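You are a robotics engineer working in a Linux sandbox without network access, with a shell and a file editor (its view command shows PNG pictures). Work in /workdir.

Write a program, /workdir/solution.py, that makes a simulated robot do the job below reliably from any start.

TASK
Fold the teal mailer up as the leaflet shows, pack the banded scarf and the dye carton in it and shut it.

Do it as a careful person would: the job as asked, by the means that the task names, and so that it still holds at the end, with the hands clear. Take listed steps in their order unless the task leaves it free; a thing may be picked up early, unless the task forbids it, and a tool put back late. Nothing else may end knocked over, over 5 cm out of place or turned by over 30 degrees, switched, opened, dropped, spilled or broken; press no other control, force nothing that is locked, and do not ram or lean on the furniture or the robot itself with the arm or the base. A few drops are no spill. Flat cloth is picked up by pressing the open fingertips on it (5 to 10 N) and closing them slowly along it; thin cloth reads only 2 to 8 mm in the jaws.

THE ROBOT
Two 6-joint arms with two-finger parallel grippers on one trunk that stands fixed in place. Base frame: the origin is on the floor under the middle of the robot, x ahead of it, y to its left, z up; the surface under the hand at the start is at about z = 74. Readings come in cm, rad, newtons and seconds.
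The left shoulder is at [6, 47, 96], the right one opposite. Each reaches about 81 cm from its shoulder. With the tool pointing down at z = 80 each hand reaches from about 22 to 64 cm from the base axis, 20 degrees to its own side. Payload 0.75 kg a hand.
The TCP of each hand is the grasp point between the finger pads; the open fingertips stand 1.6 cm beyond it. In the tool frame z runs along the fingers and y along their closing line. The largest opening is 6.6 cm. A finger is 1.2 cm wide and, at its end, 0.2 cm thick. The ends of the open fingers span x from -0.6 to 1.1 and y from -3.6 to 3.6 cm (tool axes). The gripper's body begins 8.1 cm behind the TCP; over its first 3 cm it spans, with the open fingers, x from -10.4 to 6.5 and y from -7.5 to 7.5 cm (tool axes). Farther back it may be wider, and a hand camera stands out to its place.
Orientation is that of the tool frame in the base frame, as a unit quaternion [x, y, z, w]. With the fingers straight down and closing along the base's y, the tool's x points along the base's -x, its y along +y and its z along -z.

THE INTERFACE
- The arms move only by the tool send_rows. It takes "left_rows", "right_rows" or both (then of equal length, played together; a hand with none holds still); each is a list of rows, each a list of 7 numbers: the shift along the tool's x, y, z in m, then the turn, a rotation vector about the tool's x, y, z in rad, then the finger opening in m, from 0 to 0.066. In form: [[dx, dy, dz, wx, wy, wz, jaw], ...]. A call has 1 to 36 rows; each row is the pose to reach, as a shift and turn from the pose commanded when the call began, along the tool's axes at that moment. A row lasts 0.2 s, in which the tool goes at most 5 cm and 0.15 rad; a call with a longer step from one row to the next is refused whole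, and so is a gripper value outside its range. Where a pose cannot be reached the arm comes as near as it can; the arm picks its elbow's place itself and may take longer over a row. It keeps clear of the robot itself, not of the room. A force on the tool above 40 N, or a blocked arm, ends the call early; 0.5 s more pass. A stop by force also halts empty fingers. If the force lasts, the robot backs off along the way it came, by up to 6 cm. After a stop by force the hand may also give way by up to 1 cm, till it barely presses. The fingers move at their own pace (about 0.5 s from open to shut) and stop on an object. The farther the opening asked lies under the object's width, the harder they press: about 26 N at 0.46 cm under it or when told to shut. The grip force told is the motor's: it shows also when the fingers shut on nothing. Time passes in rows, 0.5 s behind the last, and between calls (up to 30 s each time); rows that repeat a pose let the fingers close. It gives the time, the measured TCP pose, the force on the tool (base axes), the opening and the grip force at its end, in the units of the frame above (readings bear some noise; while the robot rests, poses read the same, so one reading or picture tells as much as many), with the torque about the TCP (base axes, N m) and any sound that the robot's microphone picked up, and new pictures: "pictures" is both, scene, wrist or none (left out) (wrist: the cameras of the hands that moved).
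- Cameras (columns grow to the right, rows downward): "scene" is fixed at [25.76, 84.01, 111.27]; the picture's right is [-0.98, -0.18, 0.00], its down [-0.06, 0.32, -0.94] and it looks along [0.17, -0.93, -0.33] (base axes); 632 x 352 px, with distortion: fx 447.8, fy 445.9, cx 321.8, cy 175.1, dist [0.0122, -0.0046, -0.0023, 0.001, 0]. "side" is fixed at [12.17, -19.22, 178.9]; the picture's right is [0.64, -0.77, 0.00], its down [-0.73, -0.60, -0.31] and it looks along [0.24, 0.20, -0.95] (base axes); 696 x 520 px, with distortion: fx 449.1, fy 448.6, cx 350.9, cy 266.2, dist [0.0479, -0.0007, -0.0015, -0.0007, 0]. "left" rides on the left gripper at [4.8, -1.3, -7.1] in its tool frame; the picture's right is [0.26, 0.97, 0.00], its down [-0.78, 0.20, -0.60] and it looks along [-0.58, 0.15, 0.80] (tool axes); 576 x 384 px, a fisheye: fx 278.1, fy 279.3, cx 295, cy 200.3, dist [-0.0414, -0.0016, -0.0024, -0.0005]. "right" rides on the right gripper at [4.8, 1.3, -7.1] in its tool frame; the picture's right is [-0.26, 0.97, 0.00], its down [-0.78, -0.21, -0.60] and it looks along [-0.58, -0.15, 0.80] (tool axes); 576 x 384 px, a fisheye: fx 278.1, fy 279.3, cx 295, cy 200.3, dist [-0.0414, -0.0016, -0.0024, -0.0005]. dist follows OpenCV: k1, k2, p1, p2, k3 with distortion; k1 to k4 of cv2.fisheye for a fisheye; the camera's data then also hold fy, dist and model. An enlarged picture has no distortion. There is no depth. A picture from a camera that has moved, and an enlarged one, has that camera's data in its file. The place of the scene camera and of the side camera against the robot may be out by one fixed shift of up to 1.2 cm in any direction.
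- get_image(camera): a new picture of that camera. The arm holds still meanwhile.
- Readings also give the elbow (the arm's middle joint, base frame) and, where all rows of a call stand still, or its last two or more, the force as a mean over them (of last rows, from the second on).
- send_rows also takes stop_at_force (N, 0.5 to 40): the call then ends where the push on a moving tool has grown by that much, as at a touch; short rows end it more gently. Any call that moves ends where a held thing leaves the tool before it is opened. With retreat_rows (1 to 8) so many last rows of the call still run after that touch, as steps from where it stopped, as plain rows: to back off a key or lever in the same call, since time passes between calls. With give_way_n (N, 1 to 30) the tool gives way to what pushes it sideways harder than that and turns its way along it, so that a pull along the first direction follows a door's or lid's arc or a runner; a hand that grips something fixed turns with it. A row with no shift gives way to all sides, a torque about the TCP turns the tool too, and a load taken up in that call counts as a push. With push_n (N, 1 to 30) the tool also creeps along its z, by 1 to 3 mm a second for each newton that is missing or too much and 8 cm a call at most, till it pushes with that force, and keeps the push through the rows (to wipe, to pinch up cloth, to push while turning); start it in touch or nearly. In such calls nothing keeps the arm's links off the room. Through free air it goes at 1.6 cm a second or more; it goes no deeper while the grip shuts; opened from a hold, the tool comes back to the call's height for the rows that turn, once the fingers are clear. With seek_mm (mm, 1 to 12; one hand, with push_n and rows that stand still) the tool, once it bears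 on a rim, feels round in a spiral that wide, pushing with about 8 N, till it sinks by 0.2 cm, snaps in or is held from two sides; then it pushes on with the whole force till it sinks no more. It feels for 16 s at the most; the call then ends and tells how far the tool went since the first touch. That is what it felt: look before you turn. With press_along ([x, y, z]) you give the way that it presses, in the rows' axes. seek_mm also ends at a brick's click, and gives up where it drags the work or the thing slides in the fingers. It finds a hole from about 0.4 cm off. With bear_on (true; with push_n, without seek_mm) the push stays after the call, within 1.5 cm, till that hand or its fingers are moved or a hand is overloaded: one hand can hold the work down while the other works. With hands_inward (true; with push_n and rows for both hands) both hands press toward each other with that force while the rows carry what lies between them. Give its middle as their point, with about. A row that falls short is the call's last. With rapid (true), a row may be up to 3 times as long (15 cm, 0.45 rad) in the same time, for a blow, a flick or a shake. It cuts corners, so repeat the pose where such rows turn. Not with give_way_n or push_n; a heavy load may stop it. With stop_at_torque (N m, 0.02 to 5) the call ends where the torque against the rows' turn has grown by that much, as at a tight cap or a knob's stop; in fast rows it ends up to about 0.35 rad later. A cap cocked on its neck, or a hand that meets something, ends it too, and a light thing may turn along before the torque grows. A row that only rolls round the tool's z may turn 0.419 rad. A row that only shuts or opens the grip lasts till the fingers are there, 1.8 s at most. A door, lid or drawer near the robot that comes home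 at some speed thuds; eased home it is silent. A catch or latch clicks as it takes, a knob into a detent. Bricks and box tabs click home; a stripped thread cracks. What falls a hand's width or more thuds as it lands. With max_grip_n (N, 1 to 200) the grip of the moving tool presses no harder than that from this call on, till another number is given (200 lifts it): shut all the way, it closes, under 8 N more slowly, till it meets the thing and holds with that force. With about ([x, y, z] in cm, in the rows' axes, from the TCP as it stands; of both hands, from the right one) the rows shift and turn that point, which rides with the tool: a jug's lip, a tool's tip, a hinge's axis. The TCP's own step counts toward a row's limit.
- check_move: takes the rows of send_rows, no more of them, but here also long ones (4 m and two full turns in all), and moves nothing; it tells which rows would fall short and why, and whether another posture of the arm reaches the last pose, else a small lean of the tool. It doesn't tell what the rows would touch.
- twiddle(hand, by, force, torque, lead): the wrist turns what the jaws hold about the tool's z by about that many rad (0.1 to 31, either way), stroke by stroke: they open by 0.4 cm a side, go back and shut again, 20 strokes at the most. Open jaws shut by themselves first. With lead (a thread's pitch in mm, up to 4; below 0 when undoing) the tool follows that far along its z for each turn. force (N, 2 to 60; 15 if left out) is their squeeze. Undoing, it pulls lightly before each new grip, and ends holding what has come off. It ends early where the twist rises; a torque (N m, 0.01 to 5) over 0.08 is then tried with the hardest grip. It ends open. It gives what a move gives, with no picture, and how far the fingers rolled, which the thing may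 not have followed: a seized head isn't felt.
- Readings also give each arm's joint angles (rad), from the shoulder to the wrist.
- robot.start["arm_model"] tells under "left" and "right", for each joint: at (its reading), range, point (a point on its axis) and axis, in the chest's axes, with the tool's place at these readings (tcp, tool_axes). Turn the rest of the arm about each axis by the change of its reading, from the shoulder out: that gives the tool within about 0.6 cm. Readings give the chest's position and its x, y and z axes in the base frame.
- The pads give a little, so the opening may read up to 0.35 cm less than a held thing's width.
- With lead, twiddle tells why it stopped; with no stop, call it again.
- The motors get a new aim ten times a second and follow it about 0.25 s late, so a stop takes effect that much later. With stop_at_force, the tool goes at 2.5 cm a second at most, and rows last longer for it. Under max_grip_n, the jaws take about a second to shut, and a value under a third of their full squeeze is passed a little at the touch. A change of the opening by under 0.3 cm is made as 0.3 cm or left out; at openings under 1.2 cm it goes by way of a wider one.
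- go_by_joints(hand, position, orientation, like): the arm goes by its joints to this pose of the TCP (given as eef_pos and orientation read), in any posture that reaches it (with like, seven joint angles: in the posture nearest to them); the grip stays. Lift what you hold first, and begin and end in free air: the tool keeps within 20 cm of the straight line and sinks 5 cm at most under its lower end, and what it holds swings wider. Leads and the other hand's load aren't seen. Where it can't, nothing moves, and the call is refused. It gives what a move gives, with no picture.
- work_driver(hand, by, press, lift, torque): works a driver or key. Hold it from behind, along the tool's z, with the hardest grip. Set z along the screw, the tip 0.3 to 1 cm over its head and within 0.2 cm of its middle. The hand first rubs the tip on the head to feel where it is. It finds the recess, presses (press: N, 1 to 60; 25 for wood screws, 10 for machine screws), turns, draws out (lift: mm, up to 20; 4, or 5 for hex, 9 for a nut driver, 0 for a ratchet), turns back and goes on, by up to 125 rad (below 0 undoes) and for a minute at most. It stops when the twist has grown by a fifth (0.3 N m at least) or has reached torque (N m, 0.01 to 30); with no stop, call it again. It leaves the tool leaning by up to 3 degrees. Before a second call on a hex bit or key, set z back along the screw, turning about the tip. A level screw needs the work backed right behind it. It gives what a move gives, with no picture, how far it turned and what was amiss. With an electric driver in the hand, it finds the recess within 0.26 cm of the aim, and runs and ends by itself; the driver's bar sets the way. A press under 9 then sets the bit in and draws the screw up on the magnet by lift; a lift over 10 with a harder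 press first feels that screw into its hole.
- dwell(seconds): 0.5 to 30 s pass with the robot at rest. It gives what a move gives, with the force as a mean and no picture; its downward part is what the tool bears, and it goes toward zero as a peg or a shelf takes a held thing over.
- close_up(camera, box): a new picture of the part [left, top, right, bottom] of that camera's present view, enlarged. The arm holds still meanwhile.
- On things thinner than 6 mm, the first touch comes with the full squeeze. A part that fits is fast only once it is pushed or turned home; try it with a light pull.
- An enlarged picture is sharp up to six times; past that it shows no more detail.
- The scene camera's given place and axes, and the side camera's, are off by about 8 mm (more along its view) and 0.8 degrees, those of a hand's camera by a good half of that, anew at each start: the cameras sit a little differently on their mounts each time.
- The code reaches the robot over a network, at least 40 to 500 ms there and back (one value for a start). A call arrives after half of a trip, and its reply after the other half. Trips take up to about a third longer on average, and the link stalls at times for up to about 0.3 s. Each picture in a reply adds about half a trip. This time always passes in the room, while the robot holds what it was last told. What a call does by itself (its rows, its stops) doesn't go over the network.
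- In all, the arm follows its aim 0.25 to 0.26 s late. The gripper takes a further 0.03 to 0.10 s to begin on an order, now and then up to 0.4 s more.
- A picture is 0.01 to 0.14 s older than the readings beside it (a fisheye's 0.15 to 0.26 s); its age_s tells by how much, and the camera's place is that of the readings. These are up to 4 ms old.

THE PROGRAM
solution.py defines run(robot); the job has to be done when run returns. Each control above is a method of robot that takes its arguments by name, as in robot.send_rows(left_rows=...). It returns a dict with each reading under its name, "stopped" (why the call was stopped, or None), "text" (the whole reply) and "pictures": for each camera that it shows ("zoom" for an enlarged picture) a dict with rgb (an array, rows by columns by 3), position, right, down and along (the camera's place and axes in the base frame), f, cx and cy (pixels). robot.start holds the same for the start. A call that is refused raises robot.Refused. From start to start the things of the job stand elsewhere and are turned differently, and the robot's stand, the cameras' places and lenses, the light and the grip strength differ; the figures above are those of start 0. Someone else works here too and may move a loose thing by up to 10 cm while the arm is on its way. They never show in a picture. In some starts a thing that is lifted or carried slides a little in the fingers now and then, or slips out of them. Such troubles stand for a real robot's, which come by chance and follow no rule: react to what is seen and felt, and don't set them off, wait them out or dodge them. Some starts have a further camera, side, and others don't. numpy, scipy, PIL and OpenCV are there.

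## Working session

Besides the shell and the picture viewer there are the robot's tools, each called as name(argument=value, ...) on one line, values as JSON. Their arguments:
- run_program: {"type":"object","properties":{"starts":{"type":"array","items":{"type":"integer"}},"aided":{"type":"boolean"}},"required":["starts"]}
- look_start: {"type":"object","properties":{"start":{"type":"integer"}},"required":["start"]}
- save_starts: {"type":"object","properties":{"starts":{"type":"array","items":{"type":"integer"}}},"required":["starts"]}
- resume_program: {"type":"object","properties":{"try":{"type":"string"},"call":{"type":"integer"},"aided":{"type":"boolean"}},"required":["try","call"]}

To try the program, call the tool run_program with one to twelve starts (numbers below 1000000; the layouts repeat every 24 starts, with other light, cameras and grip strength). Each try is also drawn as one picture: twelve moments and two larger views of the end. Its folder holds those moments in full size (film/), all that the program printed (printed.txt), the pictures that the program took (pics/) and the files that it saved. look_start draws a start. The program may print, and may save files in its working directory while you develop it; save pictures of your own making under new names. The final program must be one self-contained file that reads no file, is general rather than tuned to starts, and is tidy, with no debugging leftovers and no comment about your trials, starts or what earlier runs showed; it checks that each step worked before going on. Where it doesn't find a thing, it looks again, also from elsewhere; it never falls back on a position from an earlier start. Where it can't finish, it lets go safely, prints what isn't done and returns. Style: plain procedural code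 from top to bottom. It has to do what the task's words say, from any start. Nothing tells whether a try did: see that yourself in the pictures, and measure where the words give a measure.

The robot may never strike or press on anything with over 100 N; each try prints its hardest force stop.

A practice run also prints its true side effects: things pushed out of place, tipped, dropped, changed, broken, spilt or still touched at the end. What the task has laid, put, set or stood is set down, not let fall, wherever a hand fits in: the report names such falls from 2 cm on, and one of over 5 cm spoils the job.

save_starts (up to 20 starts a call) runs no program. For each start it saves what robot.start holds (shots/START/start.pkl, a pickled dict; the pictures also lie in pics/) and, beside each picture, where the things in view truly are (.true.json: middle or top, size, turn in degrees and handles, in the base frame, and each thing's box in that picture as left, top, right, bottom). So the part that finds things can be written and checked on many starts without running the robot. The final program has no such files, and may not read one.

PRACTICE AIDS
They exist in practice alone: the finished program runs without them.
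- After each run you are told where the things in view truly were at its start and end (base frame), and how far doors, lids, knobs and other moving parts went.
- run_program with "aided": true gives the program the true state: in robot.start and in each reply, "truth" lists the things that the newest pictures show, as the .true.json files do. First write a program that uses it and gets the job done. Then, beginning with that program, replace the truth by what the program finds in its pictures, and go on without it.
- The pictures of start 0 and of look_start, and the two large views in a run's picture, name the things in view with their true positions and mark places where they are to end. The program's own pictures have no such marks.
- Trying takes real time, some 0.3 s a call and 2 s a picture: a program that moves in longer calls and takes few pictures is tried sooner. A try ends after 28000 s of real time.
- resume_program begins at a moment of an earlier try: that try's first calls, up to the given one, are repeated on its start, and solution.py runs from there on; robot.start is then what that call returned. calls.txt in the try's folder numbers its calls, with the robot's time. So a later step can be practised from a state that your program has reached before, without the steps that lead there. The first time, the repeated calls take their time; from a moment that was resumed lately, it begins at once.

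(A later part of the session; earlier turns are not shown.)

```bash
cd /workdir && cat src/c_model.py src/d_cal.py
```

```text
# ---------------------------------------------------------------- the mailer
# Its frame: origin in the middle of the bottom, x to the right side wall, y to the lid.

HALF = 0.15


def mirrored(half):
    return half + [(-x, y) for x, y in half[::-1]]


def make_panels():
    """name: (parent, point on the crease, direction of the crease, outline in the flat blank)"""
    ear = [(9.0, 5.97), (13.76, 5.97), (14.17, 6.4), (14.17, 10.09), (11.68, 11.49), (9.0, 11.66)]
    notch = [(0.0, -10.8), (0.55, -10.94), (0.95, -11.33), (1.1, -11.86)]
    corner = [(7.7, 26.28), (7.55, 27.05), (7.09, 27.78), (6.33, 28.29), (5.62, 28.44)]
    wing = [(8.22, 12.23), (9.02, 12.32), (9.9, 12.68), (10.76, 13.27), (11.76, 14.26), (12.65, 15.39),
            (13.52, 16.78), (13.52, 20.25), (8.22, 22.13)]
    panels = {
        "base": (None, None, None, mirrored([(9.33, -5.65), (9.33, 5.65)])),
        "front": ("base", (0, -5.65), (-1, 0), mirrored(notch + [(9.0, -11.86), (9.0, -5.65)])[:-1]),
        "back": ("base", (0, 5.65), (1, 0), mirrored([(9.0, 5.65), (9.0, 11.96)])),
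        "lid": ("back", (0, 11.96), (1, 0), mirrored([(8.22, 11.96), (8.22, 22.86)])),
        "tuck": ("lid", (0, 22.86), (1, 0), mirrored([(7.7, 22.86)] + corner))}
    for hand, s in SIDE.items():
        for name, parent, x, outline in (
                ("outer", "base", 9.33, [(9.33, -5.75), (15.63, -5.75), (15.63, 5.75), (9.33, 5.75)]),
                ("top", hand + " outer", 15.63, [(15.63, -5.33), (16.3, -5.32), (16.3, 5.32), (15.63, 5.33)]),
                ("inner", hand + " top", 16.3, [(16.3, -5.32), (22.3, -5.03), (22.3, 5.03), (16.3, 5.32)]),
                ("front ear", "front", 9.0, [(x, -y) for x, y in ear[::-1]]),
                ("back ear", "back", 9.0, ear),
                ("wing", "lid", 8.22, wing)):
            panels[hand + " " + name] = (parent, (s * x, 0), (0, -s), [(s * a, b) for a, b in outline][::s])
    return panels


PANELS = make_panels()
SLOTS = [[(x - 0.25, y - 1.2), (x - 0.25, y + 1.2), (x + 0.25, y + 1.2), (x + 0.25, y - 1.2)]
         for x in (-8.65, 8.65) for y in (-2.96, 2.96)]


def mailer_axes(pose=None):
    return about(UP, np.degrees((W.pose if pose is None else pose)[2]))


def in_world(points, pose=None):
    """Base-frame place of points given in the mailer's frame, with z from the table."""
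    pose = W.pose if pose is None else pose
    return np.asarray(points, float) @ mailer_axes(pose).T + [pose[0], pose[1], TABLE]


def in_mailer(points):
    return (np.asarray(points, float) - [W.pose[0], W.pose[1], TABLE]) @ mailer_axes()


def panel_frames(angle):
    """For each panel, the turn and shift that take it from the flat blank to its place at these crease angles."""
    frames = {}
    for name, (parent, point, direction, _) in PANELS.items():
        rot, shift = frames.get(parent, (np.eye(3), np.zeros(3)))
        if parent and angle.get(name, 0):
            step, pivot = about([*direction, 0], angle[name]), np.array([*point, HALF])
            rot, shift = rot @ step, shift + rot @ (pivot - step @ pivot)
        frames[name] = rot, shift
    return frames


def on_panel(name, point, angle):
    rot, shift = panel_frames(angle)[name]
    return rot @ point + shift


def flat_outline():
    """Points on the cut edges of the flat blank's upper face, and the outward normals there."""
    outlines = [np.array(p[3], np.float32) for p in PANELS.values()]
    points, normals = [], []
    for i, outline in enumerate(outlines + [np.array(s) for s in SLOTS]):
        for a, b in zip(outline, np.roll(outline, -1, 0)):
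            length = np.linalg.norm(b - a)
            normal = np.array([b[1] - a[1], a[0] - b[0]]) / length
            for s in np.arange(0.2, length - 0.19, 0.25) if length > 0.6 else []:
                q = a + (b - a) * s / length
                on_tab = abs(q[0]) > 22.2 and 1.6 < abs(q[1]) < 4.3
                beside = tuple(map(float, q + 0.08 * normal))
                joined = i < len(outlines) and any(cv2.pointPolygonTest(o, beside, False) >= 0 for o in outlines)
                if not on_tab and not joined:
                    points.append([*q, 2 * HALF])
                    normals.append([*normal, 0])
    return np.array(points), np.array(normals)


FLAT_POINTS, FLAT_NORMALS = flat_outline()


def surface_points(name, step=2.0):
    """A grid of points on a panel of the flat blank, clear of its edges."""
    outline = np.array(PANELS[name][3], np.float32)
    low, high = outline.min(0), outline.max(0)
    grid = [(x, y) for x in np.arange(low[0] + 1.2, high[0], step) for y in np.arange(low[1] + 1.2, high[1], step)]
    return np.array([(x, y, HALF) for x, y in grid if cv2.pointPolygonTest(outline, (float(x), float(y)), True) > 0.9]).reshape(-1, 3)


SURFACE = {name: surface_points(name) for name in PANELS}


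def folded(points, angle):
    """Where the points of each panel lie in the mailer's frame at these crease angles."""
    return np.vstack([points[name] @ rot.T + shift for name, (rot, shift) in panel_frames(angle).items()])


def pose_change(goal, start):
    """The shift and the shortest turn from one pose of the mailer to another."""
    d = np.asarray(goal, float) - start
    return np.array([d[0], d[1], (d[2] + np.pi) % (2 * np.pi) - np.pi])


# ---------------------------------------------------------------- seeing the fingers and the flat blank

def finger_corners(jaw, s):
    """Corners of the last 3.2 cm of a finger in the tool frame: four at its end, four behind."""
    y = jaw / 2
    return np.array([(0.87, y, 1.6), (0.87, y + 0.21, 1.6), (-0.11, y + 0.21, 1.6), (-0.11, y, 1.6),
                     (1.52, y + 0.31, -1.6), (1.52, y + 1.57, -1.6), (-1.25, y + 1.57, -1.6),
                     (-1.25, y + 0.31, -1.6)]) * [1, s, 1]


def finger_silhouette(jaw, eye):
    """Points on the fingers' outline as seen from eye, with the edge's direction and the way out of the finger."""
    faces = [(0, 1, 2, 3), (0, 1, 5, 4), (1, 2, 6, 5), (2, 3, 7, 6), (3, 0, 4, 7)]
    found = []
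    for s in (1, -1):
        c = finger_corners(jaw, s)
        facing = []
        for f in faces:
            n = np.cross(c[f[2]] - c[f[0]], c[f[3]] - c[f[1]])
            facing.append(n @ (c[f[0]] - c.mean(0)) * (n @ (eye - c[f[0]])) > 0)
        for i in range(5):
            for j in range(i):
                ends = c[sorted(set(faces[i]) & set(faces[j]))]
                if len(ends) == 2 and facing[i] != facing[j] and np.linalg.norm(ends[1] - ends[0]) > 0.5:
                    along = unit(ends[1] - ends[0])
                    found += [(p, along, unit(p - c.mean(0)))
                              for p in np.linspace(ends[0] + 0.15 * along, ends[1] - 0.15 * along, 12)]
    return [np.array(a) for a in zip(*found)]


def edge_normals(cam, points, along, outward):
    uv = project(cam, points)
    n = (project(cam, points + 0.02 * along) - uv)[:, ::-1] * [1, -1]
    n /= np.linalg.norm(n, axis=1)[:, None] + 1e-9
    return uv, n * np.sign(np.sum(n * (project(cam, points + 0.02 * outward) - uv), 1))[:, None]


def find_drop(image, uv, normal, reach, ratio):
    """Where, within reach pixels along each normal, the image falls most steeply to under ratio of its value."""
    steps = np.arange(-reach - 3, reach + 3.1, 0.5)
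    profile = sample(image, uv[:, None] + steps[None, :, None] * normal[:, None])
    fall = profile[:, :-4] - profile[:, 4:]
    score = fall[:, 4:-4] * (profile[:, 10:-2] < ratio * profile[:, :-12]) / (1 + (steps[6:-6] / reach) ** 2)
    k, i = score.argmax(1) + 4, np.arange(len(uv))
    a, b, c = fall[i, k - 1], fall[i, k], fall[i, k + 1]
    shift = steps[k + 2] + np.clip(0.25 * (a - c) / np.minimum(a - 2 * b + c, -1e-3), -0.5, 0.5)
    return uv + shift[:, None] * normal, score.max(1)


def align_camera(cam, points, seen, normal, weight, scale, stiffness, home=None):
    """Moves the camera so that the points fall on the edges seen. Gives it, the misses and the information matrix."""
    for _ in range(3):
        miss = np.sum((project(cam, points) - seen) * normal, 1)
        jac = np.array([np.sum((project(nudged(cam, d), points) - seen) * normal, 1) - miss
                        for d in np.eye(6) * 1e-4]).T / 1e-4
        w = weight / (1 + (miss / scale) ** 2)
        info = jac.T @ (jac * w[:, None])
        away = np.r_[cam["position"] - home["position"], turn_of(cam["R"] @ home["R"].T)] if home else np.zeros(6)
        cam = nudged(cam, -np.linalg.solve(info + np.diag(stiffness), jac.T @ (w * miss) + stiffness * away))
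    return cam, miss, info


def fit_mount(reply, hand):
    """The hand camera's true place in the tool frame, from the fingers in its picture."""
    home = camera_of(reply["pictures"][hand])
    rot = Rotation.from_quat(reply[hand + "_orientation"]).as_matrix()
    home.update(position=rot.T @ (home["position"] - reply[hand + "_eef_pos"]), R=rot.T @ home["R"])
    bright = cv2.GaussianBlur(home["rgb"][..., 1].astype(np.float32), (0, 0), 0.6)
    cam = home
    for reach in (30, 25, 15, 8, 4, 3, 2):
        points, along, outward = finger_silhouette(reply[hand + "_grip_width"], cam["position"])
        uv, normal = edge_normals(cam, points, along, outward)
        seen, score = find_drop(bright, uv, -normal, reach, 0.65)
        cam, miss, _ = align_camera(cam, points, seen, normal, score > 12, reach / 4,
                                    np.array([0.25, 0.25, 0.25, 1e4, 1e4, 1e4]), home)
    return cam["position"], cam["R"], np.mean((np.abs(miss) < 0.8) & (score > 12))


def hand_camera(hand, picture):
    p, rot = tool_pose(hand)
    place, axes = W.arm[hand].mount
    return dict(picture, position=p + rot @ place, R=rot @ axes)


def fit_flat(cam, pose, reaches=(30, 20, 12, 8, 5, 3, 3)):
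    """The camera's true place against the flat blank, how many edge points agree, and the information matrix."""
    rgb = cv2.GaussianBlur(cam["rgb"].astype(np.float32), (0, 0), 0.7)
    teal, bright = np.clip(rgb[..., 1] - rgb[..., 0], 0, None), rgb.max(2)
    points, outward = in_world(FLAT_POINTS, pose), FLAT_NORMALS @ mailer_axes(pose).T
    for reach in reaches:
        uv, normal = edge_normals(cam, points, np.cross(UP, outward), outward)
        seen, score = find_drop(teal, uv, normal, reach, 0.45)
        good = ((score > 10) & (seen > 3).all(1) & (seen < np.array(teal.shape[::-1]) - 4).all(1)
                & (sample(bright, seen + 7 * normal) > 60))
        cam, miss, info = align_camera(cam, points, seen, normal, good, reach / 5, np.array([5, 5, 5, 500, 500, 500.0]))
    return cam, int((good & (np.abs(miss) < 1)).sum()), info


def pictures(*hands):
    play({hand: [Pose(*W.arm[hand].goal, W.arm[hand].jaw, W.arm[hand].force)] for hand in hands}, pictures="wrist")
    return [hand_camera(hand, W.reply["pictures"][hand]) for hand in hands]


def colours(cam):
    """Which pixels show the teal card, and which the wooden table."""
    r, g, b = cv2.split(cv2.GaussianBlur(cam["rgb"].astype(np.float32), (0, 0), 0.8))
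    warmth = (r - b) / (r + b + 20) * (r > 70)
    return (g - r > 0.17 * (g + r + 10)) & (b < 1.25 * g), warmth > 0.55 * np.median(np.r_[warmth[warmth > 0.12], 0.25])


def pick(image, uv):
    """The image's nearest pixels, and 0 outside it."""
    u, v = np.rint(uv[..., 0]).astype(int), np.rint(uv[..., 1]).astype(int)
    return np.pad(image, 1)[np.clip(v + 1, 0, image.shape[0] + 1), np.clip(u + 1, 0, image.shape[1] + 1)]


def search_pose(cams):
    """The pose, anywhere before the robot, at which most of the mailer falls on teal and least on the table."""
    points = folded(SURFACE, W.angle)
    signs = [cv2.blur(np.subtract(*colours(cam), dtype=np.float32), (5, 5)) for cam in cams]

    def ranked(xs, ys, yaws, stride):
        places = np.array([(x, y, 0) for x in xs for y in ys])
        found = []
        for yaw in yaws:
            world = in_world(points[::stride], (0, 0, yaw)) + places[:, None]
            score = sum(pick(sign, project(cam, world)).mean(1) for cam, sign in zip(cams, signs))
            found.append((score.max() / len(cams), (*places[score.argmax(), :2], yaw)))
        return sorted(found, reverse=True)
    steps = np.linspace(-1, 1, 7)
    coarse = ranked(np.arange(20, 54, 2.0), np.arange(-20, 42, 2.0), np.radians(np.arange(-270, 90, 10)), 3)
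    score, pose = max(ranked(x + 2 * steps, y + 2 * steps, yaw + 0.1 * steps, 1)[0] for _, (x, y, yaw) in coarse[:5])
    return np.array(pose), score


def fit_arms(views):
    """The joints' offsets and the blank's pose that best explain where the hands were seen to be against the blank."""
    def misses(x):
        out = [3 * x[3:], 0.01 * (x[:3] - W.pose)]
        for hand, q, p, rot in views:
            p1, r1 = forward(W.arm[hand], q + x[3:].reshape(2, 6)[HANDS.index(hand)])[:2]
            out += [p1 - in_world(p, x[:3]), 10 * turn_of(r1 @ (mailer_axes(x[:3]) @ rot).T)]
        return np.concatenate(out)
    fit = least_squares(misses, np.r_[W.pose, W.arm["left"].offset, W.arm["right"].offset], loss="soft_l1", f_scale=0.3)
    W.pose = fit.x[:3]
    for arm, offset in zip(W.arm.values(), fit.x[3:].reshape(2, 6)):
        p, rot = forward(arm, inverse(arm, *arm.goal, arm.q + arm.offset)[0] - arm.offset + offset)[:2]
        arm.goal, arm.offset = (p, rot), offset
    return np.sqrt(np.mean(fit.fun[15:] ** 2))


def sight_blank(hand, cam):
    """The hand's joints and its true pose in the mailer's frame, from its picture of the flat blank; None if unsure."""
    arm, pose = W.arm[hand], W.pose
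    true, count, _ = fit_flat(cam, pose)
    if count < 250:
        found = search_pose([cam])[0]
        again, more, _ = fit_flat(cam, found)
        if more > count:
            true, count, pose = again, more, found
    rot = true["R"] @ arm.mount[1].T
    place = (true["position"] - rot @ arm.mount[0] - in_world([0, 0, 0], pose)) @ mailer_axes(pose)
    return (hand, arm.q.copy(), place, mailer_axes(pose).T @ rot) if count > 120 else None
```

```bash
cd /workdir && cat src/f_fold.py
```

```text
# ---------------------------------------------------------------- poses in the mailer's frame
# Every pose is written for the left hand and the mailer's left side. The right hand takes its mirror image.

def leaning(azimuth, tilt, housing):
    """Tool axes: the fingers point toward azimuth, tilted from straight down; the housing faces its own azimuth."""
    a = np.radians(azimuth)
    return about([np.sin(a), -np.cos(a), 0], tilt) @ about(UP, housing) @ np.diag([-1.0, 1, -1])


def spot(hand, point, lean, jaw, finger=0, force=(0, 0, 0)):
    """The pose with a fingertip (finger 0: the middle of both) at point. The lean may also be given as tool axes."""
    rot = lean if np.ndim(lean) == 2 else leaning(*lean)
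    p = np.asarray(point, float) - rot @ fingertip(jaw, finger)
    flip, axes = np.array([-SIDE[hand], 1, 1]), mailer_axes()
    return Pose(in_world(p * flip), axes @ (rot * flip[:, None] * flip[[1, 0, 2]]), jaw, axes @ (np.array(force) * flip),
                finger * flip[0])


def flap_frame(hand, name, angle):
    """A panel's turn and shift when it is folded to angle; a dict gives the angles of several creases."""
    angles = {key: W.angle[key.replace("left", hand)] for key in PANELS}
    return panel_frames({**angles, **(angle if isinstance(angle, dict) else {name: angle})})[name]


def flap_point(hand, name, angle, along, radius, gap=0.1):
    """The point that lies radius from a flap's crease and gap off its outer face."""
    _, point, direction, _ = PANELS[name]
    rot, shift = flap_frame(hand, name, angle)
    return rot @ ([*point, -gap] + radius * np.cross(UP, [*direction, 0]) + along * np.abs([*direction, 0])) + shift


def on_flap(hand, name, angle, along, radius, lean, jaw, finger=0, push=0, bear=0, gap=0.1):
    """A fingertip on the outer face of a flap: it pushes the flap on, and bears toward its crease."""
    force = flap_frame(hand, name, angle)[0] @ (push * UP - bear * np.cross(UP, [*PANELS[name][2], 0]))
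    return spot(hand, flap_point(hand, name, angle, along, radius, gap), lean, jaw, finger, force)


def shifted(pose, shift):
    return pose._replace(p=pose.p + shift)


def present(hand, jaw=None):
    arm = W.arm[hand]
    return Pose(*arm.goal, arm.jaw if jaw is None else jaw)


def carried(pose, goal):
    """The pose that a hand has when the mailer, and the hand with it, has gone to goal."""
    swing = mailer_axes(goal) @ mailer_axes().T
    return pose._replace(p=in_world(in_mailer(pose.p), goal), rot=swing @ pose.rot, force=swing @ pose.force)


def viewpoint(hand, point, lean):
    """A pose to look from. It follows the mailer as far as the arms reach well."""
    return carried(spot(hand, point, lean, OPEN), np.clip(W.pose, (34, 3, np.radians(-100)), (39, 21, np.radians(-75))))


def home(hand):
    """Beside the mailer and above it, with the camera on it."""
    return viewpoint(hand, (-18, -1, 18), (0, 8, 0))


def look(*hands, changed=()):
    """Brings the mailer's pose and crease angles up to date. The changed creases may stand at any angle."""
    fly(**{hand: [home(hand)] for hand in hands})
    track(pictures(*hands), changed)


def go(hand, *poses, **options):
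    play({hand: poses}, **options)


def wait(seconds):
    take_readings(W.robot.dwell(seconds=seconds))


# ---------------------------------------------------------------- holding the mailer still

def hold(hand, place, lean, jaw=0.0, force=10, height=0.4, way=()):
    """Presses the mailer on the table with the fingertips. Far from its shoulder the hand leans more."""
    def at(z, down=0):
        return spot(hand, (*place, height + z), (lean[0], tilt, lean[2]), jaw, force=(0, 0, -down))
    for tilt in lean[1] + np.arange(0, 10, 3):
        if posture(W.arm[hand], at(0))[0][1] < np.radians(63):
            break
    fly(**{hand: [*way, at(9), at(2)]})
    go(hand, at(0.5), speed=0.7, free=True)
    go(hand, at(0), at(0, force), speed=0.4)


def hold_side_flap(hand):
    hold(hand, (-18, 0), (-30, 27, 150), OPEN, 9)


def hold_side_wall(hand, tilt=50):
    hold(hand, (-9.1, -1.6), (0, tilt, 180), 5.0, 6, 7.0, [spot(hand, (-19, -2, 17), (0, 30, 150), 5.0)])


def let_go(hand, height=9):
    go(hand, present(hand), shifted(present(hand), UP), speed=1)
    go(hand, shifted(present(hand), (height - 1) * UP), free=True)


def at_front_wall(hand, x, y, z, jaw, down=0):
    return spot(hand, (x, y, z), (0, 32, 180), jaw, force=(0, 0, -down))


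def pinch_front_wall(hand, down=5):
    fly(**{hand: [at_front_wall(hand, -15, -6, 16, 3.5), at_front_wall(hand, -5.5, -5.8, 8.5, 3.5)]})
    go(hand, at_front_wall(hand, -3.6, -5.65, 4, 3.5), speed=1, free=True)
    go(hand, at_front_wall(hand, -3.6, -5.65, 4, 0), speed=0.1, hold=3)
    go(hand, at_front_wall(hand, -3.6, -5.65, 4, 0, down), speed=0.5)


def free_front_wall(hand):
    go(hand, present(hand), speed=1)
    go(hand, present(hand, 3.5), hold=2)
    go(hand, at_front_wall(hand, -5.5, -5.8, 8.5, 3.5), at_front_wall(hand, -15, -6, 16, 3.5), free=True)


# ---------------------------------------------------------------- front wall, back wall and ears

def lift_edge(hand, name, along, radius, lean, finger):
    """Sets an open finger on the table beside a flat flap, bears against the flap's edge and lifts it a little."""
    def beside(gap, height, down=0, bear=0):
        pose = on_flap(hand, name, 0, along, radius + gap, lean, 6.0, finger, bear=bear, gap=-height)
        return pose._replace(force=pose.force - down * UP)
    fly(**{hand: [beside(0.7, 8), beside(0.7, 2.5)]})
    for _ in range(4):
        go(hand, beside(0.7, 0.6), speed=0.7, free=True)
        go(hand, beside(0.7, 0, 1), beside(0, 0, 1), beside(0, 0, 1, 6), speed=0.15)
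        go(hand, beside(0, 0, 0, 6), on_flap(hand, name, 13, along, radius, lean, 6.0, finger, bear=6, gap=0), speed=0.3)
        if W.reply[hand + "_finger_force"] > 1.2:
            return
        go(hand, beside(0, 2), beside(0.7, 2), speed=1)
    raise Blocked(f"the finger slips off the {name}")


def loosen_ear(wall):
    """Bends the left ear of a flat wall up, so that a finger can get under it."""
    name, lean = f"left {wall} ear", (0, 5, 90)
    y, place, grip = {"back": (8.3, 4.5, (20, 30, 90)), "front": (-8.0, -4.5, (8, 26, 40))}[wall]
    hold("right", (-6.5, place), grip)
    look("left")
    lift_edge("left", name, y, 5.17, lean, 1)
    go("left", *[on_flap("left", name, a, y, 5.17, lean, 6.0, 1, bear=b, gap=0) for a, b in ((22, 5.5), (38, 4))],
       speed=0.5, hold=8)
    go("left", *[on_flap("left", name, a, y, r, lean, 6.0, 1, gap=0) for a, r in ((38, 5.5), (30, 6.5), (40, 9))], speed=1)
    let_go("right")


def raise_wall(wall):
    """Slides a finger under the loosened ear and on under the wall, and swings the wall up."""
    place, grip, lean, track, arc = {
        "back": ((-4.5, 0.3), (52, 37, 25), (-15, 57, 75), ((-15.2, 9.5), (-13.5, 9.8), (-9.6, 10.4)),
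                 ((10, -8, 5.0, (-12, 56, 68)), (25, -7.3, 5.4, (-8, 62, 60)), (45, -7, 5.6, (-11, 79, 35)),
                  (70, -7, 5.6, (-13, 79, 14)), (85, -7, 5.6, (-14, 76, 7)), (100, -7, 5.6, (-14, 73, 0)))),
        "front": ((-4.3, -0.4), (0, 31, 15), (-12, 57, 80), ((-15.2, -9.3), (-13.5, -9.5), (-9.6, -10.1)),
                  ((11, -8.3, 4.7, (-12, 59, 85)), (25, -7.6, 4.9, (-12, 65, 88)), (42, -7.3, 5.1, (-8, 70, 92)),
                   (65, -7.3, 5.2, (-2, 70, 95)), (88, -7.3, 5.2, (5, 65, 95))))}[wall]
    hold("right", place, grip)
    look("left")
    start, y = track[0], track[0][1]
    fly(left=[spot("left", (-18, y, 9), (0, 25, 80), OPEN, 1), spot("left", (-16, y, 1.7), lean, OPEN, 1)])
    go("left", spot("left", (*start, 0.5), lean, OPEN, 1), speed=0.6, free=True)
    go("left", *[spot("left", (*point, 0.42), lean, OPEN, 1) for point in track[1:]], speed=0.7)
    poses = [on_flap("left", wall, a, x, r, way, OPEN, 1) for a, x, r, way in arc]
    go("left", *poses, speed=1.2, hold=10)
    go("left", *poses[:1:-1], on_flap("left", wall, 36, -19, 5.6, arc[2][3], OPEN, 1), speed=1.5)
    fly(left=[spot("left", (-20, y / 2, 13), (0, 45, 50), OPEN)])
    let_go("right", 12)


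def crease_front_wall():
    """Folds the half-raised front wall far inward and holds it there, so that it springs back to upright."""
    def at_edge(angle, tilt, push=1):
        pose = on_flap("left", "front", angle, -2.6, 6.2, (90, tilt, 0), 6.0, -1, push)
        return shifted(pose, 1.3 * pose.rot[:, 2])

    def on_face(angle, radius, push=0, bear=0):
        return on_flap("left", "front", angle, -2.6, radius, (90, 20, 0), 6.0, -1, push, bear)
    hold_side_flap("right")
    look("left")
    angle = W.angle["front"]
    before = shifted(at_edge(angle, 9, 0), -0.9 * mailer_axes()[:, 1])
    fly(left=[shifted(before, 6 * UP), before])
    go("left", *[at_edge(a, t) for a, t in ((angle, 9), (55, 15), (70, 20)) if a >= angle],
       *[on_face(*k) for k in ((85, 5.0, 2, 0), (105, 5.0, 2, 1), (125, 5.1, 3, 2), (140, 5.2, 3, 1), (150, 5.2, 3, 1))],
       speed=0.8)
    wait(SETTING)
    go("left", *[on_face(a, 5.3) for a in (145, 130, 110, 90, 78)], spot("left", (-2.6, -8, 11), (90, 20, 0), 6.0, -1), speed=1.5)
    let_go("right")


def behind_back_wall(hand, angle, x, push=0, bear=0):
    lean = [np.interp(angle, (45, 70, 90, 110, 150), k) for k in ((-10, -25, -40, -60, -68), (68, 76, 70, 60, 58),
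                                                                  (48, 5, -28, -58, -62))]
    return on_flap(hand, "back", angle, x, np.interp(angle, (50, 120, 158), (5.8, 5.0, 5.6)), lean, OPEN, 1, push, bear)


def crease_back_wall():
    """Folds the half-raised back wall far inward and holds it there, so that it springs back to upright."""
    hold_side_flap("right")
    look("left")
    angle = min(W.angle["back"], 75) - 8
    fly(left=[spot("left", (-20, 3, 13), (0, 45, 35), OPEN), behind_back_wall("left", angle, -19)])
    go("left", behind_back_wall("left", angle, -7.3), speed=2)
    go("left", *[behind_back_wall("left", a, -7.3, push, bear)
                 for a, push, bear in ((70, 1, 0), (90, 1, 1), (110, 2, 2), (130, 2, 2), (145, 3, 1), (158, 3, 1))], speed=1)
    wait(SETTING)
    go("left", *[behind_back_wall("left", a, -7.3) for a in (150, 130, 110, 90, 70)], behind_back_wall("left", 70, -19),
       speed=1.5)
    fly(left=[spot("left", (-20, 3, 13), (0, 45, 10), OPEN)])
    let_go("right")


def fold_ear(hand, wall):
    """Pushes an ear of a raised wall far inward and holds it there, so that it springs back to square."""
    name, y = f"left {wall} ear", {"back": 7.6, "front": -7.6}[wall]
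    leans = {"back": ((5, 50, 90), (8, 51, 95), (14, 54, 105)), "front": ((0, 45, 110), (0, 45, 110), (-14, 52, 120))}[wall]

    def at(angle, radius=None, push=0, upright=None):
        lean = [np.interp(angle, (45, 80, 163), k) for k in zip(*leans)]
        angles = {name: angle, wall: upright or min(W.angle[wall], 88)}
        return on_flap(hand, name, angles, y, radius or np.interp(angle, (0, 145), (4.55, 4.3)), lean, 0, push=push, gap=0.2)
    hold_side_flap(OTHER[hand])
    look(hand)
    start = min(W.angle[f"{hand} {wall} ear"], 40)
    fly(**{hand: [spot(hand, (-18, y * 0.6, 9), leans[0], 0), shifted(at(start - 14, 7.5), 1.5 * UP), at(start - 14, 7.5)]})
    go(hand, at(start - 25), speed=1, free=True)
    go(hand, *[at(a, push=1) for a in (start + 15, 55, 80)], *[at(a, push=1, upright=88) for a in (120, 145, 163)], speed=1)
    wait(SETTING)
    go(hand, *[at(a, upright=90) for a in (145, 120, 80)], spot(hand, (-13, y * 0.2, 5), leans[0], 0),
       spot(hand, (-17, 0, 11), leans[0], 0), speed=1.5)
    let_go(OTHER[hand])


def straighten_walls():
    """Pushes the back and the front wall upright again after the work on their ears."""
    def behind(angle, x):
        lean = [np.interp(angle, (60, 75, 91), k) for k in ((-15, -20, -25), (70, 72, 72), (30, 15, 0))]
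        return on_flap("right", "back", angle, x, 5.0, lean, OPEN, 1)
    hold_side_flap("left")
    look("right")
    if W.angle["back"] < UPRIGHT:
        start = W.angle["back"] - 10
        fly(right=[spot("right", (-20, 5, 11), (0, 50, 50), OPEN, 1), behind(start, -19)])
        go("right", behind(start, -7.3), speed=2, free=True)
        go("right", behind(80, -7.3), behind(92, -7.3), speed=0.7, hold=5)
        go("right", behind(75, -7.3), behind(75, -19), spot("right", (-20, 2, 11), (0, 50, 50), OPEN, 1), speed=1.5)
    if W.angle["front"] < UPRIGHT:
        lean = (60, 22, 0)
        outside = on_flap("right", "front", W.angle["front"] - 12, -4.5, 5.0, lean, 5.0, -1)
        fly(right=[spot("right", (-14, -7, 13), lean, 5.0, -1), shifted(outside, 5 * UP), outside])
        go("right", on_flap("right", "front", 95, -4.5, 5.0, lean, 5.0, -1), speed=0.7, hold=5)
        go("right", outside, shifted(outside, 5 * UP), spot("right", (-14, -7, 13), lean, 5.0, -1), speed=1.5)
    let_go("left")


# ---------------------------------------------------------------- the side walls

ROLL_AT = -0.8


def curl(outer, top, inner):
    return {"left outer": outer, "left top": top, "left inner": inner}


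def across(tilt):
    """The lean with the jaws across the side wall, tilted outward."""
    return np.degrees(np.arctan2(6, tilt)), np.hypot(6, tilt), -90


def at_flap_end(hand, angles, depth, lean, jaw, finger, bear=0, out=0):
    pose = on_flap(hand, "left inner", curl(*angles), ROLL_AT, 6.0 + out, lean, jaw, finger, bear=bear, gap=0)
    return shifted(pose, -depth * UP)


def loosen_side(hand):
    """Bends the end of a flat side flap up, so that a finger can get under it."""
    lean = (0, 20, -85)
    lift_edge(hand, "left inner", ROLL_AT, 6.0, (0, 5, -85), -1)
    go(hand, *[at_flap_end(hand, (0, top, inner), 0, (0, tilt, -85), 6.0, -1, bear)
               for top, inner, tilt, bear in ((12, 14, 8, 5), (13, 32, 14, 4), (13, 47, 18, 4))], speed=0.5)
    go(hand, at_flap_end(hand, (0, 13, 44), 0, lean, 6.0, -1, out=0.5), at_flap_end(hand, (0, 10, 35), 0, lean, 6.0, -1, out=1.6),
       spot(hand, (-23.3, ROLL_AT, 3), lean, 6.0, -1), speed=1)


def raise_side(hand):
    """Gets the shut fingers under the loosened side flap, swings it up and lets it spring back half way."""
    lean = (0, 20, -85)

    def under(angles, jaw):
        return on_flap(hand, "left inner", curl(*angles), ROLL_AT, 4.4, lean, jaw, 1)
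    go(hand, spot(hand, (-23.3, ROLL_AT, 3), lean, 0, -1), hold=2)
    go(hand, spot(hand, (-22.8, ROLL_AT, 0.6), lean, 0, 1), speed=0.7, free=True)
    go(hand, spot(hand, (-22.1, ROLL_AT, 0.6), lean, 0, 1),
       *[at_flap_end(hand, a, depth, lean, 0, 1) for a, depth in (((2, 8, 30), 2.3), ((20, 8, 33), 2.0), ((45, 8, 33), 1.7))],
       speed=0.6)
    go(hand, under((62, 7, 30), 3), under((82, 7, 30), 5.5), speed=1, hold=3)
    go(hand, under((60, 3, 25), 5.5), *[at_flap_end(hand, a, depth, lean, 5.5, 1)
                                        for a, depth in (((45, 0, 19), 1.5), ((33, 0, 19), 1.0), ((33, 0, 19), -3))],
       speed=1.2, free=True)


def roll_side(hand):
    """Pushes the half-raised side flap upright, and breaks its top crease over the ears."""
    lean = (*across(18)[:2], -85)

    def pressing(angles, radius, inward, down, jaw):
        return spot(hand, flap_point(hand, "left inner", curl(*angles), ROLL_AT, radius), lean, jaw, 1, (inward, 0, -down))
    rest = [W.angle[f"{hand} {part}"] for part in ("outer", "top", "inner")]
    rest[0] -= 8
    fly(**{hand: [at_flap_end(hand, rest, -3, lean, 5.5, 1)]})
    go(hand, at_flap_end(hand, rest, 4.0, lean, 5.5, 1), speed=1.2, free=True)
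    go(hand, at_flap_end(hand, (45, 3, 24), 4.4, lean, 5.5, 1),
       *[on_flap(hand, "left inner", curl(a, 5, 25), ROLL_AT, 0.6, lean, 5.5, 1) for a in (62, 78, 90)], speed=0.7)
    go(hand, pressing((91, 20, 35), 0.5, 3, 1, 5.5), pressing((91, 55, 30), 0.4, 3, 3, 4), pressing((91, 90, 30), 0.2, 1, 6, 3),
       pressing((91, 90, 30), 0.2, 1, 9, 3), speed=0.3, hold=6)
    go(hand, pressing((91, 90, 35), 0.8, 0, 2, 2.0), pressing((91, 90, 50), 1.4, 0, 2, 1.7), speed=0.3)


def squeeze_side(hand):
    """Goes astride the outer and the inner wall and squeezes them together, so that the tabs come over their slots."""
    def astride(angles, outer, inner):
        a = flap_point(hand, "left outer", curl(*angles), ROLL_AT, outer)
        b = flap_point(hand, "left inner", curl(*angles), ROLL_AT, inner)
        tilt = np.degrees(np.arctan2((b - a)[2], (b - a)[0]))
        return spot(hand, b, across(tilt), min(np.linalg.norm(b - a) - 0.2, OPEN), 1)
    go(hand, astride((90, 88, 45), 3.0, 3.2), astride((90, 88, 55), 2.0, 4.6), speed=0.5)
    go(hand, *[spot(hand, (-9.5 + jaw / 2, ROLL_AT, z), across(0), jaw)
               for z, jaw in ((2.0, 2.6), (2.3, 2.0), (2.5, 1.4), (2.5, 0.8))], speed=0.2, hold=2)
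    go(hand, spot(hand, (-9, ROLL_AT, 1.4), across(0), 0.8, force=(0, 0, -5)), speed=0.3)
    go(hand, spot(hand, (-9, ROLL_AT, 1.6), across(0), 2.5), hold=3)
    go(hand, spot(hand, (-9, ROLL_AT, 8.5), across(0), 2.5), speed=2, free=True)


def press_side(hand):
    """Presses on the side wall's top, so that the tabs click home."""
    go(hand, *[spot(hand, (-8.8, ROLL_AT, z), across(5), 0) for z in (8, 7.3)], speed=0.5, free=True)
    go(hand, *[spot(hand, (-8.8, ROLL_AT, 6.6), across(5), 0, force=(0, 0, -down)) for down in (0, 10)], speed=0.3, hold=3)
    let_go(hand)


def lift_side(hand):
    pinch_front_wall(OTHER[hand])
    look(hand)
    loosen_side(hand)
    raise_side(hand)
    fly(**{hand: [home(hand)]})
    free_front_wall(OTHER[hand])


def latch_side(hand):
    pinch_front_wall(OTHER[hand])
    look(hand)
    roll_side(hand)
    squeeze_side(hand)
    press_side(hand)
    fly(**{hand: [home(hand)]})
    free_front_wall(OTHER[hand])


# ---------------------------------------------------------------- wings, tuck flap and lid

def fold_wing(hand):
    """Pinches a wing from above, turns it far inward and holds it there, so that it springs back to square."""
    def at(angle, jaw, above=0):
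        rot, shift = flap_frame(hand, "left wing", {"left wing": angle, "lid": 90 - W.angle["back"]})
        return spot(hand, rot @ [-12.4, 19.5 + above, HALF] + shift, rot @ [[-1, 0, 0], [0, 0, -1], [0, -1, 0]], jaw)
    hold_side_wall(OTHER[hand])
    look(hand)
    start = W.angle[hand + " wing"]
    fly(**{hand: [at(start, 5, 4)]})
    go(hand, at(start, 5), speed=1, free=True)
    go(hand, at(start, 0), hold=2)
    go(hand, *[at(a, 0) for a in np.linspace(start, 155, 11)], speed=1)
    wait(2 * SETTING)
    go(hand, *[at(a, 0) for a in (135, 120, 105, 96)], speed=1.5)
    go(hand, at(96, 3), hold=2)
    go(hand, at(96, 3, 4), spot(hand, (-18, -1, 19), (0, 0, 80), 3), free=True)
    let_go(OTHER[hand])


def fold_tuck():
    """Pinches the tuck flap from above and turns it forward."""
    def at(angle, jaw, back=0, lid=0):
        rot = about([1, 0, 0], angle + lid) @ leaning(0, 25, 0)
        point = flap_point("left", "tuck", {"back": 90, "lid": lid, "tuck": angle}, -3, 4.0, -HALF)
        return spot("left", point - back * rot[:, 2], rot, jaw)
    hold_side_wall("right")
    look("left")
    start = W.angle["tuck"]
    fly(left=[spot("left", (-14, 0, 26), (0, 15, 0), 5), at(start, 5, 4)])
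    go("left", at(start, 5), speed=1, free=True)
    go("left", at(start, 0), hold=2)
    go("left", *[at(a, 0, 0, -a / 10) for a in np.linspace(start, 100, 6)[1:]], speed=1)
    wait(SETTING)
    go("left", at(80, 0), at(66, 0), speed=1.5)
    go("left", at(66, 3), hold=2)
    go("left", at(66, 3, 4), free=True)
    fly(left=[spot("left", (-16, -4, 22), (50, 40, 0), OPEN)])
    let_go("right")


def shut_lid():
    """With one finger on the tuck flap and one on the lid, leads the flap in behind the front wall; presses the lid down."""
    def point(name, radius, lid, tuck):
        return flap_point("left", name, {"back": 90, "lid": lid, "tuck": tuck}, -3, radius, 0.05)

    def on_tuck(lid, tuck, tilt, jaw, above=0):
        return spot("left", point("tuck", 3.4, lid, tuck) + above * UP, (90, tilt, 0), jaw, -1)

    def on_lid(lid, tilt, jaw, down=0):
        return spot("left", point("lid", 7.9, lid, 90), (90, tilt, 0), jaw, 1, (0, 0, -down))
    hold_side_wall("right")
    look("left")
    lid, tuck = W.angle["back"] + W.angle["lid"] - 90, W.angle["tuck"]
    fly(left=[spot("left", (-14, -2, 25), (0, 8, 0), 5, -1), on_tuck(lid, tuck, 0, 5, 4)])
    go("left", on_tuck(lid, tuck, 0, 5, 0.6), speed=1, free=True)
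    go("left", on_tuck(lid, tuck, 0, 5), on_tuck(lid, max(tuck, 75), 0, 5),
       *[on_tuck(max(lid, k[0]), *k[1:]) for k in ((10, 95, 0, 5), (20, 110, 0, 3.5), (35, 118, 5, 3.6), (50, 118, 18, 3.7),
                                                   (60, 118, 26, 3.8), (70, 116, 30, 4.2))], speed=0.5)
    go("left", on_lid(73, 25, 5.5), on_lid(80, 15, 6), on_lid(90, 10, 6, 3), on_lid(90, 10, 6, 8), speed=0.4)
    wait(SETTING)
    let_go("left", 8)
    let_go("right")
```

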